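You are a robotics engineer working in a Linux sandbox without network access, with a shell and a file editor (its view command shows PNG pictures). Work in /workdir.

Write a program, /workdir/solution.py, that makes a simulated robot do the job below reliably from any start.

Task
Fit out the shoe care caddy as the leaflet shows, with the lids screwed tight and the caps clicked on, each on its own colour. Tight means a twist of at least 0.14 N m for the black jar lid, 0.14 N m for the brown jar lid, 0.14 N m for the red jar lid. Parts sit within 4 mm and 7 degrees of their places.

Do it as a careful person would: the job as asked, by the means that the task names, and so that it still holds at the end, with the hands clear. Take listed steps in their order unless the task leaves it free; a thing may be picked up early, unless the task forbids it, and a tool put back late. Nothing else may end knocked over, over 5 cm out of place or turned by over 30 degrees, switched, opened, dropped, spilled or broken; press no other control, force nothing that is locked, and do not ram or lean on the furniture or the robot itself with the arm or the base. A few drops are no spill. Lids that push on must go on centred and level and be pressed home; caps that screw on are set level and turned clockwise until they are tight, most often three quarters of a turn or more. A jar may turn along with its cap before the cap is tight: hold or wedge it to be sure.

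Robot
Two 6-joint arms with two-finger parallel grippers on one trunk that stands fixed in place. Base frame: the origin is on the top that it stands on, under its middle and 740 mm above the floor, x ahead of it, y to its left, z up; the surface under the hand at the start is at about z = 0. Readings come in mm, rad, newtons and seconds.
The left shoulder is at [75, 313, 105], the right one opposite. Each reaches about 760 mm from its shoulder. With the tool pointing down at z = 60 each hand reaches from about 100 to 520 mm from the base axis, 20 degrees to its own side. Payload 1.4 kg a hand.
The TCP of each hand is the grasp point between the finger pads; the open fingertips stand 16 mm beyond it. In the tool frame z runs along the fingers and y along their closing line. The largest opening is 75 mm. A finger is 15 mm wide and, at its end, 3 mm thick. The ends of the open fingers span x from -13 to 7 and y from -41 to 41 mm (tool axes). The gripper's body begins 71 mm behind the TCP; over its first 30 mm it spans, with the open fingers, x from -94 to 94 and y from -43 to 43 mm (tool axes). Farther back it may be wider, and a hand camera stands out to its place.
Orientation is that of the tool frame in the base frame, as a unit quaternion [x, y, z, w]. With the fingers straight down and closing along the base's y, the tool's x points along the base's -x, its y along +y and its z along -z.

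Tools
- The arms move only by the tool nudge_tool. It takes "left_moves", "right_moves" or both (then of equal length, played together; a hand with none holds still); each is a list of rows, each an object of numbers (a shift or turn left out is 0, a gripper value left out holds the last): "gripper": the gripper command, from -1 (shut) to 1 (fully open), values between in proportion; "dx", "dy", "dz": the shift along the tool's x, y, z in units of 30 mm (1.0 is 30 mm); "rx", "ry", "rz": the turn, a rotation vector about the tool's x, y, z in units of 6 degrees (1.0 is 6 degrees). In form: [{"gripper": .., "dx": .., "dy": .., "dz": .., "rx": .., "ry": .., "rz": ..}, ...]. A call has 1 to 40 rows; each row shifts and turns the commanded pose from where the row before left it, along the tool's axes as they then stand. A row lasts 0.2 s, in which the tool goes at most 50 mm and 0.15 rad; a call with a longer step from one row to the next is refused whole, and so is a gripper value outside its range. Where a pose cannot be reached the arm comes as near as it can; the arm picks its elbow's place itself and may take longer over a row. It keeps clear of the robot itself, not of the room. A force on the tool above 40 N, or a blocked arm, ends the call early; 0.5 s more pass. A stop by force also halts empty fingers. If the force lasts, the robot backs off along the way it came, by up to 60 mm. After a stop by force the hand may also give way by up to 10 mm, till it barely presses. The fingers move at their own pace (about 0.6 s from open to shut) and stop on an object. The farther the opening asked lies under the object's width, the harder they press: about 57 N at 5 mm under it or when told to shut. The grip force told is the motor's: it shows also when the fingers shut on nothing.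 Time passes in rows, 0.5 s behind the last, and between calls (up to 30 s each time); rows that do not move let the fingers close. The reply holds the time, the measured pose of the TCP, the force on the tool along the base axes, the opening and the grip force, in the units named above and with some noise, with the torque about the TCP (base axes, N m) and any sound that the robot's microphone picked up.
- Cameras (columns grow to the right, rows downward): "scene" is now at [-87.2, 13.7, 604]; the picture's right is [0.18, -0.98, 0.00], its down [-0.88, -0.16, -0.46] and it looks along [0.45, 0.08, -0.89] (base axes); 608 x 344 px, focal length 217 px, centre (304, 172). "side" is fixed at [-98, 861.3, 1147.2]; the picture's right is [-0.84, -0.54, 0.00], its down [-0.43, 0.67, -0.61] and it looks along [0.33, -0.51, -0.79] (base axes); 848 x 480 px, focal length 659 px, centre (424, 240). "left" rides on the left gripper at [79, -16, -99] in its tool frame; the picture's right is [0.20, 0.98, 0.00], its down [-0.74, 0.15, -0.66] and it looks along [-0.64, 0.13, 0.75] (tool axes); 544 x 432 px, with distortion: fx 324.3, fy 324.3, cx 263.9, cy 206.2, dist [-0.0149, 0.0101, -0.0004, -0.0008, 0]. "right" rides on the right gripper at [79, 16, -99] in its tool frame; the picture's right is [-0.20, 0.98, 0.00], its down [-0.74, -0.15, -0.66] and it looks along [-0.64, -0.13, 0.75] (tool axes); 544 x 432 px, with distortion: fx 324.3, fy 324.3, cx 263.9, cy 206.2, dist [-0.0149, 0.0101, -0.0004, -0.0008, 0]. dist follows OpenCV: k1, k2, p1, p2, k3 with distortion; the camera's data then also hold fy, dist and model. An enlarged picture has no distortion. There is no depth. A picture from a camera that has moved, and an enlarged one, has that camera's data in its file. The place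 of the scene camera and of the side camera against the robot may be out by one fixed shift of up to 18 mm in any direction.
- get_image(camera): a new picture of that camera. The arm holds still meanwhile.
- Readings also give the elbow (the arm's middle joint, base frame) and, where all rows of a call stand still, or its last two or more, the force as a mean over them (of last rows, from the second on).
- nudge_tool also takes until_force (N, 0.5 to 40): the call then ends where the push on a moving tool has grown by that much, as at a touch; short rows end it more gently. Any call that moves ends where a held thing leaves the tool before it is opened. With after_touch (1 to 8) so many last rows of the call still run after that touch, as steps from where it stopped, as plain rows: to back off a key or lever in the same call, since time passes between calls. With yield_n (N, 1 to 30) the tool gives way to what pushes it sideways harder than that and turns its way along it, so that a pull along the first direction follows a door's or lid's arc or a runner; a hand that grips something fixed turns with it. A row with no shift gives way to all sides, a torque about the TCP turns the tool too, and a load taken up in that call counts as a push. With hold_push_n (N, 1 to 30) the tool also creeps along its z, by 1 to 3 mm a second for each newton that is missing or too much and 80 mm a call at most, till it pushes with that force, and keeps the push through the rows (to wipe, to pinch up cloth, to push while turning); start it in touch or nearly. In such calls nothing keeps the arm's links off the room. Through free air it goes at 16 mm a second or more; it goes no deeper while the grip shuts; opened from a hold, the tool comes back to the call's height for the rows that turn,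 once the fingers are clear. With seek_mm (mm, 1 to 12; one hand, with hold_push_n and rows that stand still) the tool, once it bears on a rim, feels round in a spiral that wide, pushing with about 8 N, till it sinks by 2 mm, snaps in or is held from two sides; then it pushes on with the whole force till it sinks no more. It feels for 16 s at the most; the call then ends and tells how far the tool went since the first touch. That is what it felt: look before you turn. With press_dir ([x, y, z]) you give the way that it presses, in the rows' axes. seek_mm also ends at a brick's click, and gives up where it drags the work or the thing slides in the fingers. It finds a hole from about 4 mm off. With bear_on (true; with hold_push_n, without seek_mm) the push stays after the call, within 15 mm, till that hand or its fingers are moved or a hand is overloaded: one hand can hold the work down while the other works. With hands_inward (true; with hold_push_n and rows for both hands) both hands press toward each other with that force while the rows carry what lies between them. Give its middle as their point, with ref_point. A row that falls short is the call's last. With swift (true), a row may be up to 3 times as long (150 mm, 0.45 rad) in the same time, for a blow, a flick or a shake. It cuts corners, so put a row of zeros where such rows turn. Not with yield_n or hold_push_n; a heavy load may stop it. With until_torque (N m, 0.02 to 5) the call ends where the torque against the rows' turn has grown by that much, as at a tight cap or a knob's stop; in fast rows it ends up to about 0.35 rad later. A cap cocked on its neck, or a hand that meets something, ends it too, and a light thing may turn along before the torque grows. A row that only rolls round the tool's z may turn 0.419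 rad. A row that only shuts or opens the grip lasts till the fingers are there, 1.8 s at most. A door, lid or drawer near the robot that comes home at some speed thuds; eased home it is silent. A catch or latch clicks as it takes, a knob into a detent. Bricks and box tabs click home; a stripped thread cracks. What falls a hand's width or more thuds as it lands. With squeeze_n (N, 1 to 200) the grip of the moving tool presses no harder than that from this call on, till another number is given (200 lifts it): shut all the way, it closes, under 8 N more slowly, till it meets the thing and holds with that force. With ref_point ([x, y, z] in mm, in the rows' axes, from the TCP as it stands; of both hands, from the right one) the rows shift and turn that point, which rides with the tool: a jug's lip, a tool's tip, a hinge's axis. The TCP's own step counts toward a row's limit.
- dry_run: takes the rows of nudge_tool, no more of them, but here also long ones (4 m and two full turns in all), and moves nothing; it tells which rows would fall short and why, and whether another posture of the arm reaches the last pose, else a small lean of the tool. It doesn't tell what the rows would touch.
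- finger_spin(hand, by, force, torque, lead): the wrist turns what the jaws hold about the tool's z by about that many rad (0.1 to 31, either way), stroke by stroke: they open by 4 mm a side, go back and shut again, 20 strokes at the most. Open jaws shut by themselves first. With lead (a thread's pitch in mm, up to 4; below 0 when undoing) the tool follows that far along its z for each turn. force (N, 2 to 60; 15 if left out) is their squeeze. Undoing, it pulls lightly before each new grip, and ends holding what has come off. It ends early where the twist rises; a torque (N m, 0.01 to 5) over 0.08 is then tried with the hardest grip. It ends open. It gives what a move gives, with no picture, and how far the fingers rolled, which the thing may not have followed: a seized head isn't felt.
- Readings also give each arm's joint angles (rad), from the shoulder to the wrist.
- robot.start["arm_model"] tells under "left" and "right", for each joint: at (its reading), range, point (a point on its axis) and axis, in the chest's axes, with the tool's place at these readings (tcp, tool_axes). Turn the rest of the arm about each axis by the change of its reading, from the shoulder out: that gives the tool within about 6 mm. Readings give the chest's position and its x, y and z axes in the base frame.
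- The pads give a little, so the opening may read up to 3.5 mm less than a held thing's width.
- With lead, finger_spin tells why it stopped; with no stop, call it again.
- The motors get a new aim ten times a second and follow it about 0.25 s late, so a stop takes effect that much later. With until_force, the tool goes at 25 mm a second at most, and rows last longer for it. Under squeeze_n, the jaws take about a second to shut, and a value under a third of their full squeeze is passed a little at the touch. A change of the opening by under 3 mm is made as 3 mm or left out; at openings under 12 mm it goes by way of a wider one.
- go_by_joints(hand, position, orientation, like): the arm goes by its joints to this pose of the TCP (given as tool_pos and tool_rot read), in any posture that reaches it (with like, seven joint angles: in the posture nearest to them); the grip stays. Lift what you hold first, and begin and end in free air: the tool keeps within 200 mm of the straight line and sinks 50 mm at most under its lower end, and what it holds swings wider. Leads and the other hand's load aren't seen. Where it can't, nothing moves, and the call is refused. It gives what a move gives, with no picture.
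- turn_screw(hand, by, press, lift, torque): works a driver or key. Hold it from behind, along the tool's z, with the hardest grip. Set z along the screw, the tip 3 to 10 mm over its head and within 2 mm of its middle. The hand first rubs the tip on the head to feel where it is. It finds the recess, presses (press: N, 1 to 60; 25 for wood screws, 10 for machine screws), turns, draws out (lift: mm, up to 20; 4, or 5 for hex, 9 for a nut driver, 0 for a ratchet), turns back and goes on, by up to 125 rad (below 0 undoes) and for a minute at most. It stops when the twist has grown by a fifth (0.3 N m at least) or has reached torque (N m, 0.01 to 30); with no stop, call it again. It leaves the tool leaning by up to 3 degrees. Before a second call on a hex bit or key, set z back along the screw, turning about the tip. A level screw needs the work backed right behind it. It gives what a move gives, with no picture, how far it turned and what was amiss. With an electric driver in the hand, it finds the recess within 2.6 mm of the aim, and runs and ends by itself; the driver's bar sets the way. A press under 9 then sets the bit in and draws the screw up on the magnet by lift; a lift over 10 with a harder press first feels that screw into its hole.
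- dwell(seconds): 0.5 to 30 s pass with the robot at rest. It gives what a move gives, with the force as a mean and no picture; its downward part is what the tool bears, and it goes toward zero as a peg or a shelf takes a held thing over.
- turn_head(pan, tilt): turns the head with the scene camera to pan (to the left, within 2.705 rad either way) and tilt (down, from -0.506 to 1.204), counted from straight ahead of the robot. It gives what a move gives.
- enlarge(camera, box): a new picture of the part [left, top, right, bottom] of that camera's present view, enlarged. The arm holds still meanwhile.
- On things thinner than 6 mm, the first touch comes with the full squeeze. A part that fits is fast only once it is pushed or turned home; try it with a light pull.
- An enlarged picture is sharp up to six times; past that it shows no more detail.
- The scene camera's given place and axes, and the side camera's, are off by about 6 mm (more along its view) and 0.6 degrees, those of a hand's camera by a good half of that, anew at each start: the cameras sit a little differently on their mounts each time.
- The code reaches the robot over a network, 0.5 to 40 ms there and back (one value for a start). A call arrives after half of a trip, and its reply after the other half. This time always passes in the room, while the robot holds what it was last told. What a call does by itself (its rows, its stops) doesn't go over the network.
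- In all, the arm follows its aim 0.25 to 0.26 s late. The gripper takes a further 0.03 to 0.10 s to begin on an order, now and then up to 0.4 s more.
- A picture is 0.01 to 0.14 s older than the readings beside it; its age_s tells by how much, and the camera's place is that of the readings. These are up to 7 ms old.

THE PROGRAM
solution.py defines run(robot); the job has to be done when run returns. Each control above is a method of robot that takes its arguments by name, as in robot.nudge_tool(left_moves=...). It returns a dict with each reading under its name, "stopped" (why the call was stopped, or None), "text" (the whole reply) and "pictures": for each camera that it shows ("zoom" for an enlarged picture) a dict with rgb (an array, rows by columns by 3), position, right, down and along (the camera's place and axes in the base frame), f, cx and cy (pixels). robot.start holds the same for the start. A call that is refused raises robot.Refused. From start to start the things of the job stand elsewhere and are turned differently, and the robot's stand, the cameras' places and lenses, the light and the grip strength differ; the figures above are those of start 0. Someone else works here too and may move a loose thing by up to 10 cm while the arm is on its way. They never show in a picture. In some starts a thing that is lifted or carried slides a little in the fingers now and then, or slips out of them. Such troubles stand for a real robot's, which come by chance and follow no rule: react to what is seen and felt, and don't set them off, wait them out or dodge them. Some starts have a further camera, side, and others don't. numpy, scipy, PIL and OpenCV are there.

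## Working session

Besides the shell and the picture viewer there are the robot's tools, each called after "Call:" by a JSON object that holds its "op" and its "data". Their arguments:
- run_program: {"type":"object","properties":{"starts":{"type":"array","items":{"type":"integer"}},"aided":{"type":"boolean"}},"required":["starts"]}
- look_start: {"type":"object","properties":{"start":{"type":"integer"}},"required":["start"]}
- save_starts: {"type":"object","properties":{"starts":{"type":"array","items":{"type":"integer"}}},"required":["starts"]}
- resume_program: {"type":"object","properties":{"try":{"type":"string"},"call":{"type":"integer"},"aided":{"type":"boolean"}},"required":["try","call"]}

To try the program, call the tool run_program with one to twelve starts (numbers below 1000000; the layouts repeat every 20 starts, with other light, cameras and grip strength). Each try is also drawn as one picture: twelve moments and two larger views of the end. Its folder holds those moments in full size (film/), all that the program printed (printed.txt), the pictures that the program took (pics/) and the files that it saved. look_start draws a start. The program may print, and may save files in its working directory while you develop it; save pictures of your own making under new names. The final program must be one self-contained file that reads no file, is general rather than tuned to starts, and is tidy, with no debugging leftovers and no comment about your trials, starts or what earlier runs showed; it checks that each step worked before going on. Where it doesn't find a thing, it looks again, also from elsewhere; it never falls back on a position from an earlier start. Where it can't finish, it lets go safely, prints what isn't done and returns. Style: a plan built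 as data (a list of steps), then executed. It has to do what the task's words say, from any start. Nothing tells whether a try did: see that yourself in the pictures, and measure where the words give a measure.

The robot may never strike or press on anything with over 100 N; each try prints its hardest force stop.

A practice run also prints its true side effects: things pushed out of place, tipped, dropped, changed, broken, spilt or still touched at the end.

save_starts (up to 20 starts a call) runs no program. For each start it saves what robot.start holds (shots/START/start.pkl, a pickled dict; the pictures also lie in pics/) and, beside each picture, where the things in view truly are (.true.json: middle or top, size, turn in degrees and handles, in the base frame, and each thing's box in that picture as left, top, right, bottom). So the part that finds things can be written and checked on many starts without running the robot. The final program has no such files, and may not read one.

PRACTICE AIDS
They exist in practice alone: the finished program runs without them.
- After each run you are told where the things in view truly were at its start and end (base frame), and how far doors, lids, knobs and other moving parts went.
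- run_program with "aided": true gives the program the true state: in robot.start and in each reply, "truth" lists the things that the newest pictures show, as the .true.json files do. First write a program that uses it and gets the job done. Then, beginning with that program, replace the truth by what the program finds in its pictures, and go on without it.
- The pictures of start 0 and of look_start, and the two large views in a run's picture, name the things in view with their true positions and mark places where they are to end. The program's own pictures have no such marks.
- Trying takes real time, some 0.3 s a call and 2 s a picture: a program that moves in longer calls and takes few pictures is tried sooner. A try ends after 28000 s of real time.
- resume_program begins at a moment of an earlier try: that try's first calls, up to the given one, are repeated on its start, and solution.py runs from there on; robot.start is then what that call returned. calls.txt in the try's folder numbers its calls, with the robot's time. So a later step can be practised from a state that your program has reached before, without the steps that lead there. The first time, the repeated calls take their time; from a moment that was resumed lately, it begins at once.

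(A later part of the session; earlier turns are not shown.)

View /workdir/pics/m.png

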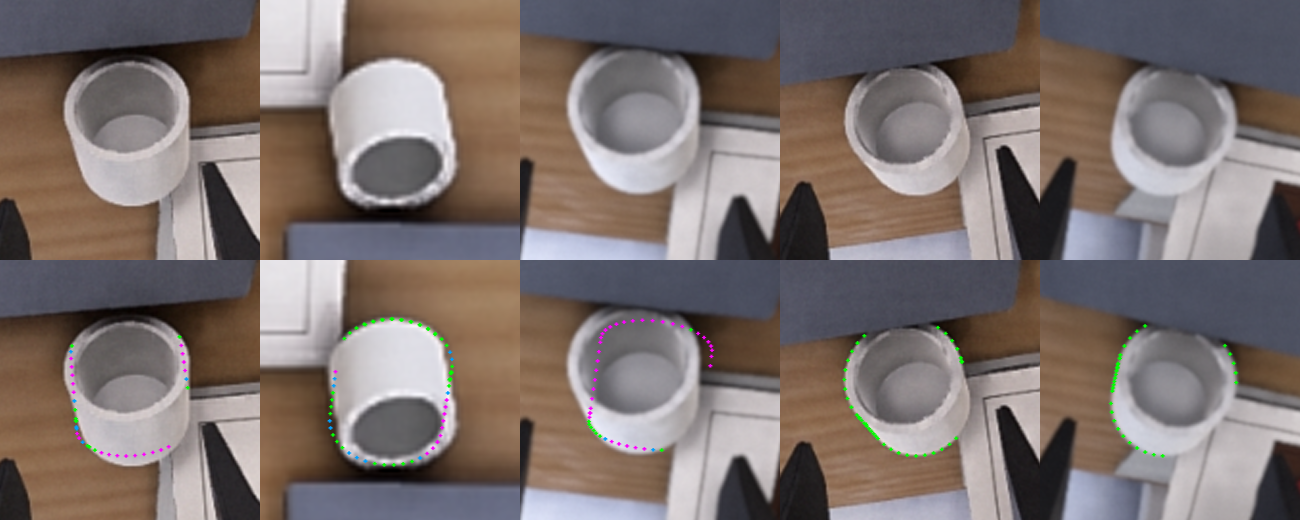

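```bash
cd /workdir/dev; wc -l *.py; cat survey.py
```

```text
    34 b1.py
    74 b2.py
    15 b3.py
     7 b4.py
    23 b5.py
    69 basic.py
   182 belief.py
    15 build.py
    30 bundle.py
    36 c1.py
    25 crop.py
    11 d2.py
    30 dbg.py
    84 devlog.py
    32 dims.py
    35 drop.py
    44 e1.py
    75 e10.py
   121 e11.py
   367 e12.py
   213 e13.py
    38 e14.py
   137 e15.py
   172 e2.py
    48 e3.py
    26 e4.py
   116 e9.py
     4 ed.py
    13 f1.py
    20 f2.py
    39 f3.py
    14 g0.py
    40 g1.py
    12 g2.py
    19 g3.py
    34 g4.py
    39 g5.py
    30 g6.py
    61 g7.py
    16 h1.py
    13 h2.py
    17 h3.py
    41 h4.py
    46 h5.py
    36 h6.py
    17 h7.py
   415 handling.py
   104 hunt.py
    16 ins.py
   158 job.py
    27 k0.py
    18 k1.py
   141 kin.py
    15 l1.py
    14 l2.py
    30 m1.py
    40 mock.py
    49 mock2.py
   138 models.py
    18 mont.py
     7 offl.py
    43 p1.py
    18 p2.py
    19 p3.py
   134 parts.py
   369 planning.py
    16 q1.py
    12 q10.py
    18 q11.py
    14 q2.py
    18 q3.py
    14 q4.py
     7 q5.py
    11 q6.py
    11 q7.py
    13 q8.py
    16 q9.py
    15 r1.py
    17 r2.py
    18 r3.py
    24 r4.py
     7 r5.py
    37 refit.py
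   186 rig.py
    23 s1.py
    18 s2.py
    16 s3.py
    21 s4.py
    10 s5.py
    14 s6.py
    27 s7.py
    20 s9.py
   163 solid.py
    12 spring.py
    22 spring2.py
   430 survey.py
    17 t1.py
    21 t2.py
    16 t3.py
    11 t4.py
    10 t5.py
    13 u1.py
    12 u2.py
    16 u3.py
    11 u4.py
    14 u5.py
    18 u6.py
    27 u7.py
     9 u8.py
   383 vision.py
    30 vv.py
    14 vz.py
    94 x.py
  6289 total
from rig import *
from itertools import product

# ------------------------------------------------------------------ survey

def in_axes(frame, spread):
    """A covariance given in the room's axes, in those of a frame."""
    turn = np.kron(np.eye(2), frame[:3, :3].T)
    return turn @ spread @ turn.T


def on_table(thing, frame):
    """The nearest pose flat on the table, and how unsure that is."""
    flat = pose([*frame[:2, 3], 0], rot("z", np.arctan2(frame[1, 0], frame[0, 0])))
    return flat, spread_of([10, 10, 0.2], [0.03, 0.03, 4])


# The things that stand about: name, shape, the middle and the radius of the part
# of the table to search first, and the headings to try.
FURNISHINGS = [
    ("rack", rack_shape(), (420, 400), 200, headings(range(-110, -69, 5))),
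    ("caddy", caddy_shape(), (310, 60), 220, headings(range(0, 180, 10))),
    ("mat", mat_shape(), (330, -230), 200, headings(range(-16, 17, 8))),
    ("low tub", tub_shape(152.4, 82.7, 51.4, 40, (25, 75, 160)), (340, -480), 140, headings(range(-16, 17, 8))),
    ("high tub", tub_shape(145, 115, 103, 95, (185, 115, 135)), (330, 670), 140, headings(range(-12, 13, 6))),
    ("leaflet", leaflet_shape(), (470, 80), 140, headings(range(-6, 7, 6))),
]
TIPPINGS = np.array([expm(deg(angle) * turn[0]) for angle in range(0, 21, 2) for turn in headings(range(0, 360, 15))])
NEEDED = ("caddy", "rack")
TILES = [(x, y) for y in (-280, 50, 380) for x in (390, 215)]  # views from the head that cover the table
SMALL_TILES = [(x, y) for y in range(-380, 500, 210) for x in (400, 220)]  # and from the hands


class Survey(Rig):
    """Finds the things on the table, and finds out how the cameras and arms sit."""

    def travel(self, arm, goal, grip=None):
        """Take the hand and its load to these joint angles, round what is in the way."""
        load = arm.load and (arm.load, arm.load.local)
        planner = Planner(arm.load, self.bodies(arm, arm.load))
        for leeway in (LEEWAY, 8.0):
            stations = planner.way(arm, arm.q, goal, max(arm.opening, grip or 0), load, leeway)
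            if stations:
                return self.follow(arm, stations[1:], grip)
        raise Trouble(f"there is no free way for the {arm.hand} arm")

    def park(self, arm):
        if np.abs(arm.q - parking(arm)).max() > 0.2:
            self.travel(arm, parking(arm))

    def go_alone(self, arm, goal, grip=None):
        """As travel, with the other arm out of the way."""
        for other in self.arms:
            if other is not arm:
                self.park(other)
        self.travel(arm, goal, grip)

    def wake(self):
        """Raise the arms out of the head's view, and see how each camera sits over its fingers."""
        for arm in self.arms:
            self.sight(self.view_of(arm.camera, self.robot.start["pictures"][arm.hand]), arm)
            rungs = Planner(None, []).ladder(arm, arm.q, arm.opening, None)[0]
            self.follow(arm, [*rungs[1:9], poised(arm, arm.q[0], 330, 240), parking(arm)])
        self.call("turn_head", pan=0.0, tilt=1.0)
        picture = self.robot.get_image(camera="scene")["pictures"]["scene"]
        self.head.put(View(picture).told, spread_of(11, 0.6))
        self.wide = self.view_of(self.head, picture)

    def doubt(self, thing):
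        """How a thing may have moved without anybody having taken it away."""
        if isinstance(thing.parent, Arm):
            pads = adjoint(inv(thing.local) @ pose(PAD))
            return pads @ spread_of([3, 0.3, 3], [1.5, 6, 1.5]) @ pads.T
        if thing.parent is self.things["rack"]:
            return thing.spread([1, 1, 0.1], 1.5)
        if thing.parent is not None:
            return thing.spread([1, 1, 0.3], 0.5) if thing.done else thing.spread([2, 2, 1], 3)
        keep = np.diag([1, 1, 1, 1, 1, 0.01 if isinstance(thing, Part) and thing.kind.round else 1])
        return keep @ in_axes(thing.frame, spread_of([6, 6, 0.1], [0.1, 0.1, 4])) @ keep

    def confirm(self, view, thing):
        """Fit a thing where it should be or near there, and take in what is seen."""
        fit = self.fit(view, thing)
        if isinstance(thing, Thing) and fit.count >= 15 and not (fit.good and fit.share > 0.7):
            wider = self.fit(view, thing, self.doubt(thing))
            slid = isinstance(thing.parent, Arm) and thing.tilt_between(wider.frame, thing.frame) > deg(5)
            wider.good &= wider.share > 0.75 and wider.merit > wider.share - 0.02 or not slid
            if wider.good and (not fit.good or wider.share > fit.share + 0.08 and wider.hits > 1.15 * fit.hits):
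                thing.loosen(self.doubt(thing))
                fit = wider
        if fit.good:
            self.accept(view, thing, fit)
        return fit

    def swung(self, part, views):
        """Whether views from two sides agree that a held part has swung in the fingers; if so, take that in."""
        def shares(local):
            part.local = local
            return np.array([self.fit(view, part, doubt / 16).share for view in views])

        doubt, before, hand = self.doubt(part), part.local, inv(part.parent.frame)
        guesses = [hand @ self.fit(view, part, doubt).frame for view in views]
        trials = [(shares(guess), guess) for guess in guesses if part.tilt_between(guess, before) > deg(4)]
        if not trials:
            return False
        best, guess = max(trials, key=lambda trial: trial[0].sum())
        gains = best - shares(before)
        log('   swing', part.name, round(np.degrees(part.tilt_between(guess, before))), best, gains)  # dev
        if gains.min() < 0.04 or gains.sum() < 0.18 or best.sum() < 1.1:
            return False
        part.put(guess, doubt / 4 + spread_of(0.01, 0.001), part.parent)
        for view in views:
            self.sight(view, part)
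        return True

    def look(self, arm, *things):
        return self.examine(self.hand_view(arm), things)

    def examine(self, view, things):
        fits = [self.confirm(view, thing) for thing in things]
        for thing, fit in zip(things, fits):
            if fit.good and self.turn_about(view, thing):
                raise Trouble(f"the {thing.name} is the other way round")
        return fits

    def turn_about(self, view, cap):
        """A cap's outline is the same either way, but its open end is darker inside than on its rim.
        Turn the cap about if the view shows the other end than was thought."""
        if not (isinstance(cap, Part) and cap.kind is CAP and not isinstance(cap.parent, Part)):
            return False
        eye, length, angles = view.camera.frame[:3, 3], cap.shape.high[2], deg(np.arange(0, 360, 10))
        facing = unit(apply(inv(cap.frame), eye) - cap.shape.middle)[2]
        rings = apply(cap.frame, [[(r * np.cos(a), r * np.sin(a), length * (facing > 0)) for a in angles]
                                  for r in (7, 9, 12.7, 13.4, 14.1)])
        view.frame = view.camera.frame
        pixels, reach = view.project(rings), np.linalg.norm(rings - eye, axis=-1)
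        depths = trace(self.bodies(cap), eye, view.rays(pixels.reshape(-1, 2)))[0].reshape(reach.shape)
        seen = (view.inside(pixels) & (depths > reach - 2)).all(0)
        if abs(facing) < 0.35 or seen.sum() < 22 or view.f < 0.7 * reach.mean():
            return False
        light = np.log(view.sample(pixels[:, seen])[..., 2] + 25)
        low, middle = np.percentile(light[2:].max(0) - light[:2].mean(0), [25, 50])
        log('   cap end', cap.name, 'facing %.2f low %.2f middle %.2f' % (facing, low, middle))  # dev
        if not (low > 0.15 if facing > 0 else middle < 0.08):
            return False
        cap.put(cap.local @ pose(length * UP, rot("x", np.pi)), cap.spread(1.5, 2), cap.parent)
        return True

    def judge(self, view, thing, frame, settle):
        """Try a thing near a pose: how well it fits the view (0 to 1), and where.
        settle gives the nearest pose in which it can rest, and how unsure that is."""
        score, thing.known = 0.0, True
        for _ in range(2):
            thing.put(*settle(thing, frame))
            fit = self.fit(view, thing, within=3 + thing.shape.radius / 12)
            score, frame = fit.share * colour_fit(view, thing.shape, fit.frame, self.bodies(thing)), fit.frame
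            if fit.count < 15 or score < 0.15:
                break
        thing.known = False
        return score * min(fit.count / (15 + 0.1 * len(thing.shape.points)), 1), frame

    def adopt(self, view, thing, frame, settle):
        """Take a thing as found; where it stands on the table tells nothing about the camera."""
        thing.put(*settle(thing, frame))
        thing.known = True
        fit = self.fit(view, thing, within=3 + thing.shape.radius / 12)
        thing.loosen(in_axes(thing.frame, spread_of([100, 100, 0], 0)))
        self.accept(view, thing, fit)

    def from_hands(self, points, turn=-35, tilt=0):
        """Views of these points from the nearer free hand, each with its point and the radius that it covers."""
        for point in points:
            arm = max((arm for arm in self.arms if not arm.load), key=lambda arm: SIDE[arm.hand] * point[1])
            q = self.overlook(arm, np.array([*point[:2], 20.0]), turn * SIDE[arm.hand], tilt)
            if q is not None:
                self.go_alone(arm, q)
                yield self.hand_view(arm), point, 150

    def spot_furnishing(self, thing, view, middle, radius, axes):
        """Search a view for a large thing around a point; True if it is there."""
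        thing.known, view.frame = False, view.camera.frame
        whole = joined([(thing.shape, np.eye(4)), *((rider.shape, rider.local) for rider in self.riders(thing))])
        frames = scan(view, whole, [pose([*middle, 0], turn) for turn in axes], self.bodies(), radius, 8, 200)
        frames = [frame for frame in frames if frame[0, 3] > 160][:5]
        if frames and view is self.wide:
            view = self.head_view(frames[0][:3, 3] if thing.name == "leaflet" else apply(frames[0], thing.shape.middle), 500)
        if thing.name == "caddy":
            frames += [frame @ pose(rotation=rot("z", np.pi)) for frame in frames]
        trials = [self.judge(view, thing, frame, on_table) for frame in frames]
        log('furnishing', thing.name, [(round(s, 2), f[:2, 3].round()) for s, f in trials])  # dev
        score, frame = max(trials, key=lambda trial: trial[0], default=(0, None))
        if score > (0.25 if thing.name in NEEDED else 0.15):
            self.adopt(view, thing, frame, on_table)
        return thing.known

    def find_furnishing(self, thing, middle, radius, axes):
        """Search for a large thing near a point; if the job needs it, also everywhere and from the hands."""
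        every = headings(range(0, 360, 10))
        if not (self.spot_furnishing(thing, self.wide, middle, radius, axes) or thing.name not in NEEDED
                or self.spot_furnishing(thing, self.wide_view(), (330, 0), 600, every)
                or any(self.spot_furnishing(thing, *sight, every) for sight in self.from_hands([middle, *TILES]))):
            raise Trouble(f"the {thing.name} is not to be seen")

    def grounds(self):
        return [self.things[name] for name in (*NEEDED, "mat") if self.things[name].known]

    def ground_near(self, point):
        return min(self.grounds(), key=lambda ground: np.linalg.norm(apply(ground.frame, ground.shape.middle)[:2] - point[:2]))

    def terrain(self, points):
        """The height of the top under each point, and how far that is from changing."""
        level, margin = np.zeros(len(points)), np.full(len(points), FAR)
        for ground in self.grounds():
            local = apply(inv(ground.frame), points)
            beyond = np.maximum(ground.shape.low - local, local - ground.shape.high)[:, :2].max(1)
            level[beyond < 0], margin = MAT_TOP, np.minimum(margin, np.abs(beyond))
        return level, margin

    def rests(self, part, frame):
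        """The poses near this one in which a loose part can rest: flat, or tipped over a mat's edge."""
        axes = min((a for attitude, _ in part.attitudes() for a in attitude), key=lambda a: -a[2] @ frame[2, :3])
        if part.kind.round and abs(axes[2, 2]) < 0.5:
            flat = rot("z", np.arctan2(frame[0, 2], -frame[1, 2])) @ rot("x", np.pi / 2)
        else:
            sine = np.cross(frame[:3, :3] @ axes[2], UP)
            flat = expm(unit(sine) * np.arcsin(np.linalg.norm(sine))) @ frame[:3, :3]
        middle = apply(frame, part.shape.middle) * [1, 1, 0]
        points = (np.vstack([part.shape.points, part.skin]) - part.shape.middle) @ flat.T
        heights = (self.terrain(middle + points)[0] - TIPPINGS[:, 2] @ points.T).max(1)
        found = []
        for off_centre in ((0, 0), (5, 0), (-5, 0), (0, 5), (0, -5)):
            k = np.argmin(heights + TIPPINGS[:, 2, :2] @ off_centre + 6 * np.arccos(TIPPINGS[:, 2, 2]) * (part.kind is not LID))
            rest = pose(middle + heights[k] * UP, TIPPINGS[k] @ flat) @ pose(-part.shape.middle)
            found += [rest] if all(part.tilt_between(rest, other) > deg(6) for other in found) else []
        return found

    def settled(self, part, frame):
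        """The nearest pose in which a part can rest, and how unsure that is."""
        rest = min(self.rests(part, frame), key=lambda rest: part.tilt_between(rest, frame))
        level = self.terrain(apply(rest, part.skin))[0]
        flat = np.ptp(level) == 0 or np.abs(rest[2, :3]).max() > 0.9999
        room = spread_of([5, 5, 0.3], [0.1, 0.1, 8]) if flat else spread_of([5, 5, 1], [2.5, 2.5, 8])
        keep = np.diag([1, 1, 1, 1, 1, 0.01 if part.kind.round else 1])
        return rest, keep @ in_axes(rest, room) @ keep + spread_of(0.01, 0.001)

    def guess(self, part, view, middle, radius):
        """Poses around a point in which a view may show a loose part, with their scores."""
        view.frame, guesses, rivals = view.camera.frame, [], self.bodies()
        for attitude, chance in part.attitudes():
            frames = [part.resting(np.array(middle[:2]), axes, MAT_TOP / 2) for axes in attitude]
            free = [frame for frame in scan(view, part.shape, frames, rivals, radius, 4, 20)
                    if view.inside(view.project(apply(frame, part.skin))).all()
                    and clearances(part.balls(frame), rivals).min() > -7]
            for rest in [rest for frame in free[:3] for rest in self.rests(part, frame)]:
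                score, frame = self.judge(view, part, rest, self.settled)
                score *= clearances(part.balls(frame), rivals).min() > -7
                log('   spot', part.name, f'{score:.2f}', frame[:3, 3], frame[2, :3])  # dev
                guesses.append((score * chance, frame, view))
            if any(score > (0.8 if part.kind in (BOTTLE, CAP) else 0.5) for score, *_ in guesses):
                break
        return guesses

    def spot(self, part, sights):
        """Search views for a loose part; True if it is there."""
        part.known, guesses = False, []
        for sight in sights:
            guesses = sorted(guesses + self.guess(part, *sight), key=lambda guess: -guess[0])
            if guesses and guesses[0][0] > 0.62:
                break
        if guesses and guesses[0][0] > 0.36:
            best, frame, view = guesses[0]
            self.adopt(view, part, frame, self.settled)
            part.guesses = []
            for score, frame, _ in guesses:
                guess = inv(part.frame) @ frame
                if score > 0.6 * best and all(part.differs(guess, other) for _, other in part.guesses):
                    part.guesses.append((score, guess))
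        return part.known

    def second_opinion(self, view, part):
        """Choose among the guesses at a part's pose by another view; False if that shows none of them."""
        if self.fit(view, part).count < 40:
            return True
        trials = [(score, *self.judge(view, part, frame, self.settled))
                  for score, frame in [(score, part.frame @ guess) for score, guess in part.guesses]]
        log('   opinion', part.name, [(round(a, 2), round(b, 2), f[2, :3]) for a, b, f in trials])  # dev
        _, score, frame = max(trials, key=lambda trial: trial[0] + trial[1])
        if score > 0.25:
            self.adopt(view, part, frame, self.settled)
            self.turn_about(view, part)
            part.guesses = [(score, np.eye(4))]
        return part.known

    def search_by_head(self, parts, points):
        """Search around these points for those of the parts that aren't known."""
        missing = [part for part in parts if not part.known]
        sights = [(self.head_view([*point[:2], 20], 650), point, 260) for point in points if missing]
        for part in missing:
            self.spot(part, sights)

    def search_by_hands(self, parts, points):
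        for point in points:
            missing = [part for part in parts if not part.known]
            for sight, part in product(self.from_hands([point] if missing else []), missing):
                self.spot(part, [sight])

    def clues(self, view, part, point):
        self.confirm(view, self.ground_near(point))
        view.frame = view.camera.frame
        return Clues(view, part.shape, self.bodies(part), np.array([*point[:2], 20]))

    def hunt(self, part, clues, point, radius):
        """The distinct poses around a point in which these views may show a part, with their scores."""
        flat, found = [axes for attitude, _ in part.attitudes() for axes in attitude * (24 // len(attitude))], []
        for score, frame in Hunt(part.shape, self.bodies(part, *self.arms), point, radius).best(clues, flat):
            found += [(score, frame)] if all(part.differs(frame, other) for _, other in found) else []
        log('   hunt', part.name, [(round(s, 2), apply(f, part.shape.middle).round(), f[2, :3]) for s, f in found[:4]])  # dev
        return found

    def weigh(self, part, clues, frame):
        """Fit a part's edges in several views at once: how well that goes (0 to 1), and where."""
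        sights = [(clue.view, clue.edges_at) for clue in clues]
        middle = adjoint(pose(part.shape.middle))
        frame = align(sights, frame, frame, middle @ part.spread(3, 5) @ middle.T, (8, 6, 5, 4, 3, 3)).frame
        fits = [align([sight], frame, frame, part.spread(0.2, 0.1), (3, 2)) for sight in sights]
        scores = [fit.share * colour_fit(clue.view, part.shape, fit.frame, clue.bodies) for fit, clue in zip(fits, clues)]
        score = np.dot(scores, [fit.count for fit in fits]) / (sum(fit.count for fit in fits) + 15)
        log('   weigh', part.name, round(score, 2), apply(frame, part.shape.middle), frame[2, :3], [(round(f.share, 2), f.count) for f in fits])  # dev
        return score, frame

    def locate(self, part, point):
        """Find out from the head and from two sides how a part lies that is near a point; True if it is there."""
        part.known, point = False, np.array([*point[:2], 20])
        for arm in self.arms:
            self.park(arm)
        clues = [self.clues(self.head_view(point, 750), part, point)]
        for turn, tilt in ((-45, 0), (45, -25)):
            clues += [self.clues(view, part, point) for view, *_ in self.from_hands([point], turn, tilt)]
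        found = self.hunt(part, clues, point, 70 + part.shape.radius)
        frames = [frame for score, frame in found[:5] if score > 0.7 * found[0][0]]
        frames += [rest for frame in frames[:2] for rest in self.rests(part, frame)[:1] if part.tilt_between(rest, frame) < 0.5]
        score, frame = max((self.weigh(part, clues, frame) for frame in frames), key=lambda entry: entry[0], default=(0, None))
        if score > 0.3:
            rest, spread = self.settled(part, frame)
            flat = np.abs(apply(rest, part.skin) - apply(frame, part.skin))[:, 2].mean() < 2.5
            part.put(*(rest, spread) if flat else (frame, part.spread(1.2, 1.5)))
            part.known, part.guesses = True, [(score, np.eye(4))]
            log('   located', part.name, 'flat', flat, round(score, 2))  # dev
        return part.known

    def track_down(self, part, last):
        """Search for a part that is no longer where it was: near there first, and then everywhere."""
        part.known, tried = False, []
        for points in ([last], TILES):
            for arm in self.arms:
                self.park(arm)
            leads = [lead for point in points for lead in self.hunt(
                part, [self.clues(self.head_view([*point[:2], 20], 600), part, point)], point, 260)[:3]]
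            leads.sort(key=lambda lead: -lead[0])
            for score, frame in leads[:6]:
                point = apply(frame, part.shape.middle)
                if score > max(0.15, 0.5 * leads[0][0]) and all(np.linalg.norm(point - other) > 70 for other in tried):
                    tried.append(point)
                    if self.locate(part, point):
                        return
        self.search_by_hands([part], [last, *SMALL_TILES])

    def overlook(self, arm, point, turn, tilt):
        """Joint angles at which the hand's camera looks at a point from well above, best past the fingers."""
        away, options = point[:2] - FOOT[arm.hand][:2], []
        for swerve, extra, aside, distance in product((0, -0.5), range(-30, 41, 10), (12, 2, -8), range(290, 480, 45)):
            axes = tool_axes(np.arctan2(away[1], away[0]) + deg(turn) * (1 + swerve), deg(tilt + extra))
            camera = pose(rotation=axes) @ arm.camera.local @ pose(rotation=rot("x", deg(aside)))
            q = arm.joints_for(pose(point - distance * camera[:3, 2] - camera[:3, 3], axes))
            options.append((awkwardness(arm, q) - swerve + abs(extra) / 20 - aside / 12 + distance / 200, q))
        bodies = [*self.bodies(arm), (STAND, np.eye(4))]
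        return next((q for cost, q in sorted(options, key=lambda entry: entry[0])
                     if cost < np.inf and clearances(arm_skin(arm, q, 75), bodies).min() > 45), None)

    def calibrate(self, arm):
        """Look at known things from a few postures, which shows how the arm's readings are off."""
        own = self.things["rack" if arm.hand == "left" else "mat"]
        caddy = self.things["caddy"]
        for thing, turn, tilt in ((own, 0, 0), (caddy, 30, -10), (caddy, -30, 10)):
            q = self.overlook(arm, apply(thing.frame, thing.shape.middle), turn, tilt) if thing.known else None
            if q is not None:
                self.go_alone(arm, q)
                view = self.hand_view(arm)
                self.sight(view, arm)
                for other in sorted(self.grounds(), key=lambda other: other is not thing):
                    self.sight(view, other)
                log('arm', arm.hand, np.degrees(arm.errors[:9]), arm.errors[9:12])  # dev

    def inspect(self, parts):
        """Take a second look at loose parts from the hands, and search for those that aren't there."""
        seen = [part for part in parts if part.known]
        while seen:
            group = [part for part in seen if gap(part.frame, seen[0].frame)[0] < 150]
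            for view, point, _ in self.from_hands([np.mean([part.frame[:2, 3] for part in group], 0)]):
                self.confirm(view, self.ground_near(point))
                for part in group:
                    if not self.second_opinion(view, part):
                        log('doubted', part.name, part.frame[:3, 3], part.frame[2, :3])  # dev
                        self.spot(part, [(view, part.frame[:2, 3], 60)])
            seen = [part for part in seen if part not in group]
        self.search_by_hands(parts, SMALL_TILES)
        self.search_by_head(parts, TILES)

    def parts(self):
        return [self.things[step.name] for step in PLAN]

    def loose(self):
        """The parts that lie about, the large ones first."""
        return sorted((part for part in self.parts() if part.parent is None), key=lambda part: -np.prod(part.shape.high))

    def survey(self):
        for name, shape, *_ in FURNISHINGS:
            self.things[name] = Thing(self.belief, name, shape)
        for step in PLAN:
            part = self.things[step.name] = Part(self.belief, step)
            if step.racked:
                part.put(pose([*step.racked, MAT_TOP]), part.spread([0.6, 0.4, 0.2], 0.5), self.things["rack"])
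                part.known = True
        self.wake()
        for name, _, *where in FURNISHINGS:
            self.find_furnishing(self.things[name], *where)
        self.search_by_head(self.loose(), TILES)
        for arm in self.arms:
            self.calibrate(arm)
        self.inspect(self.loose())
```

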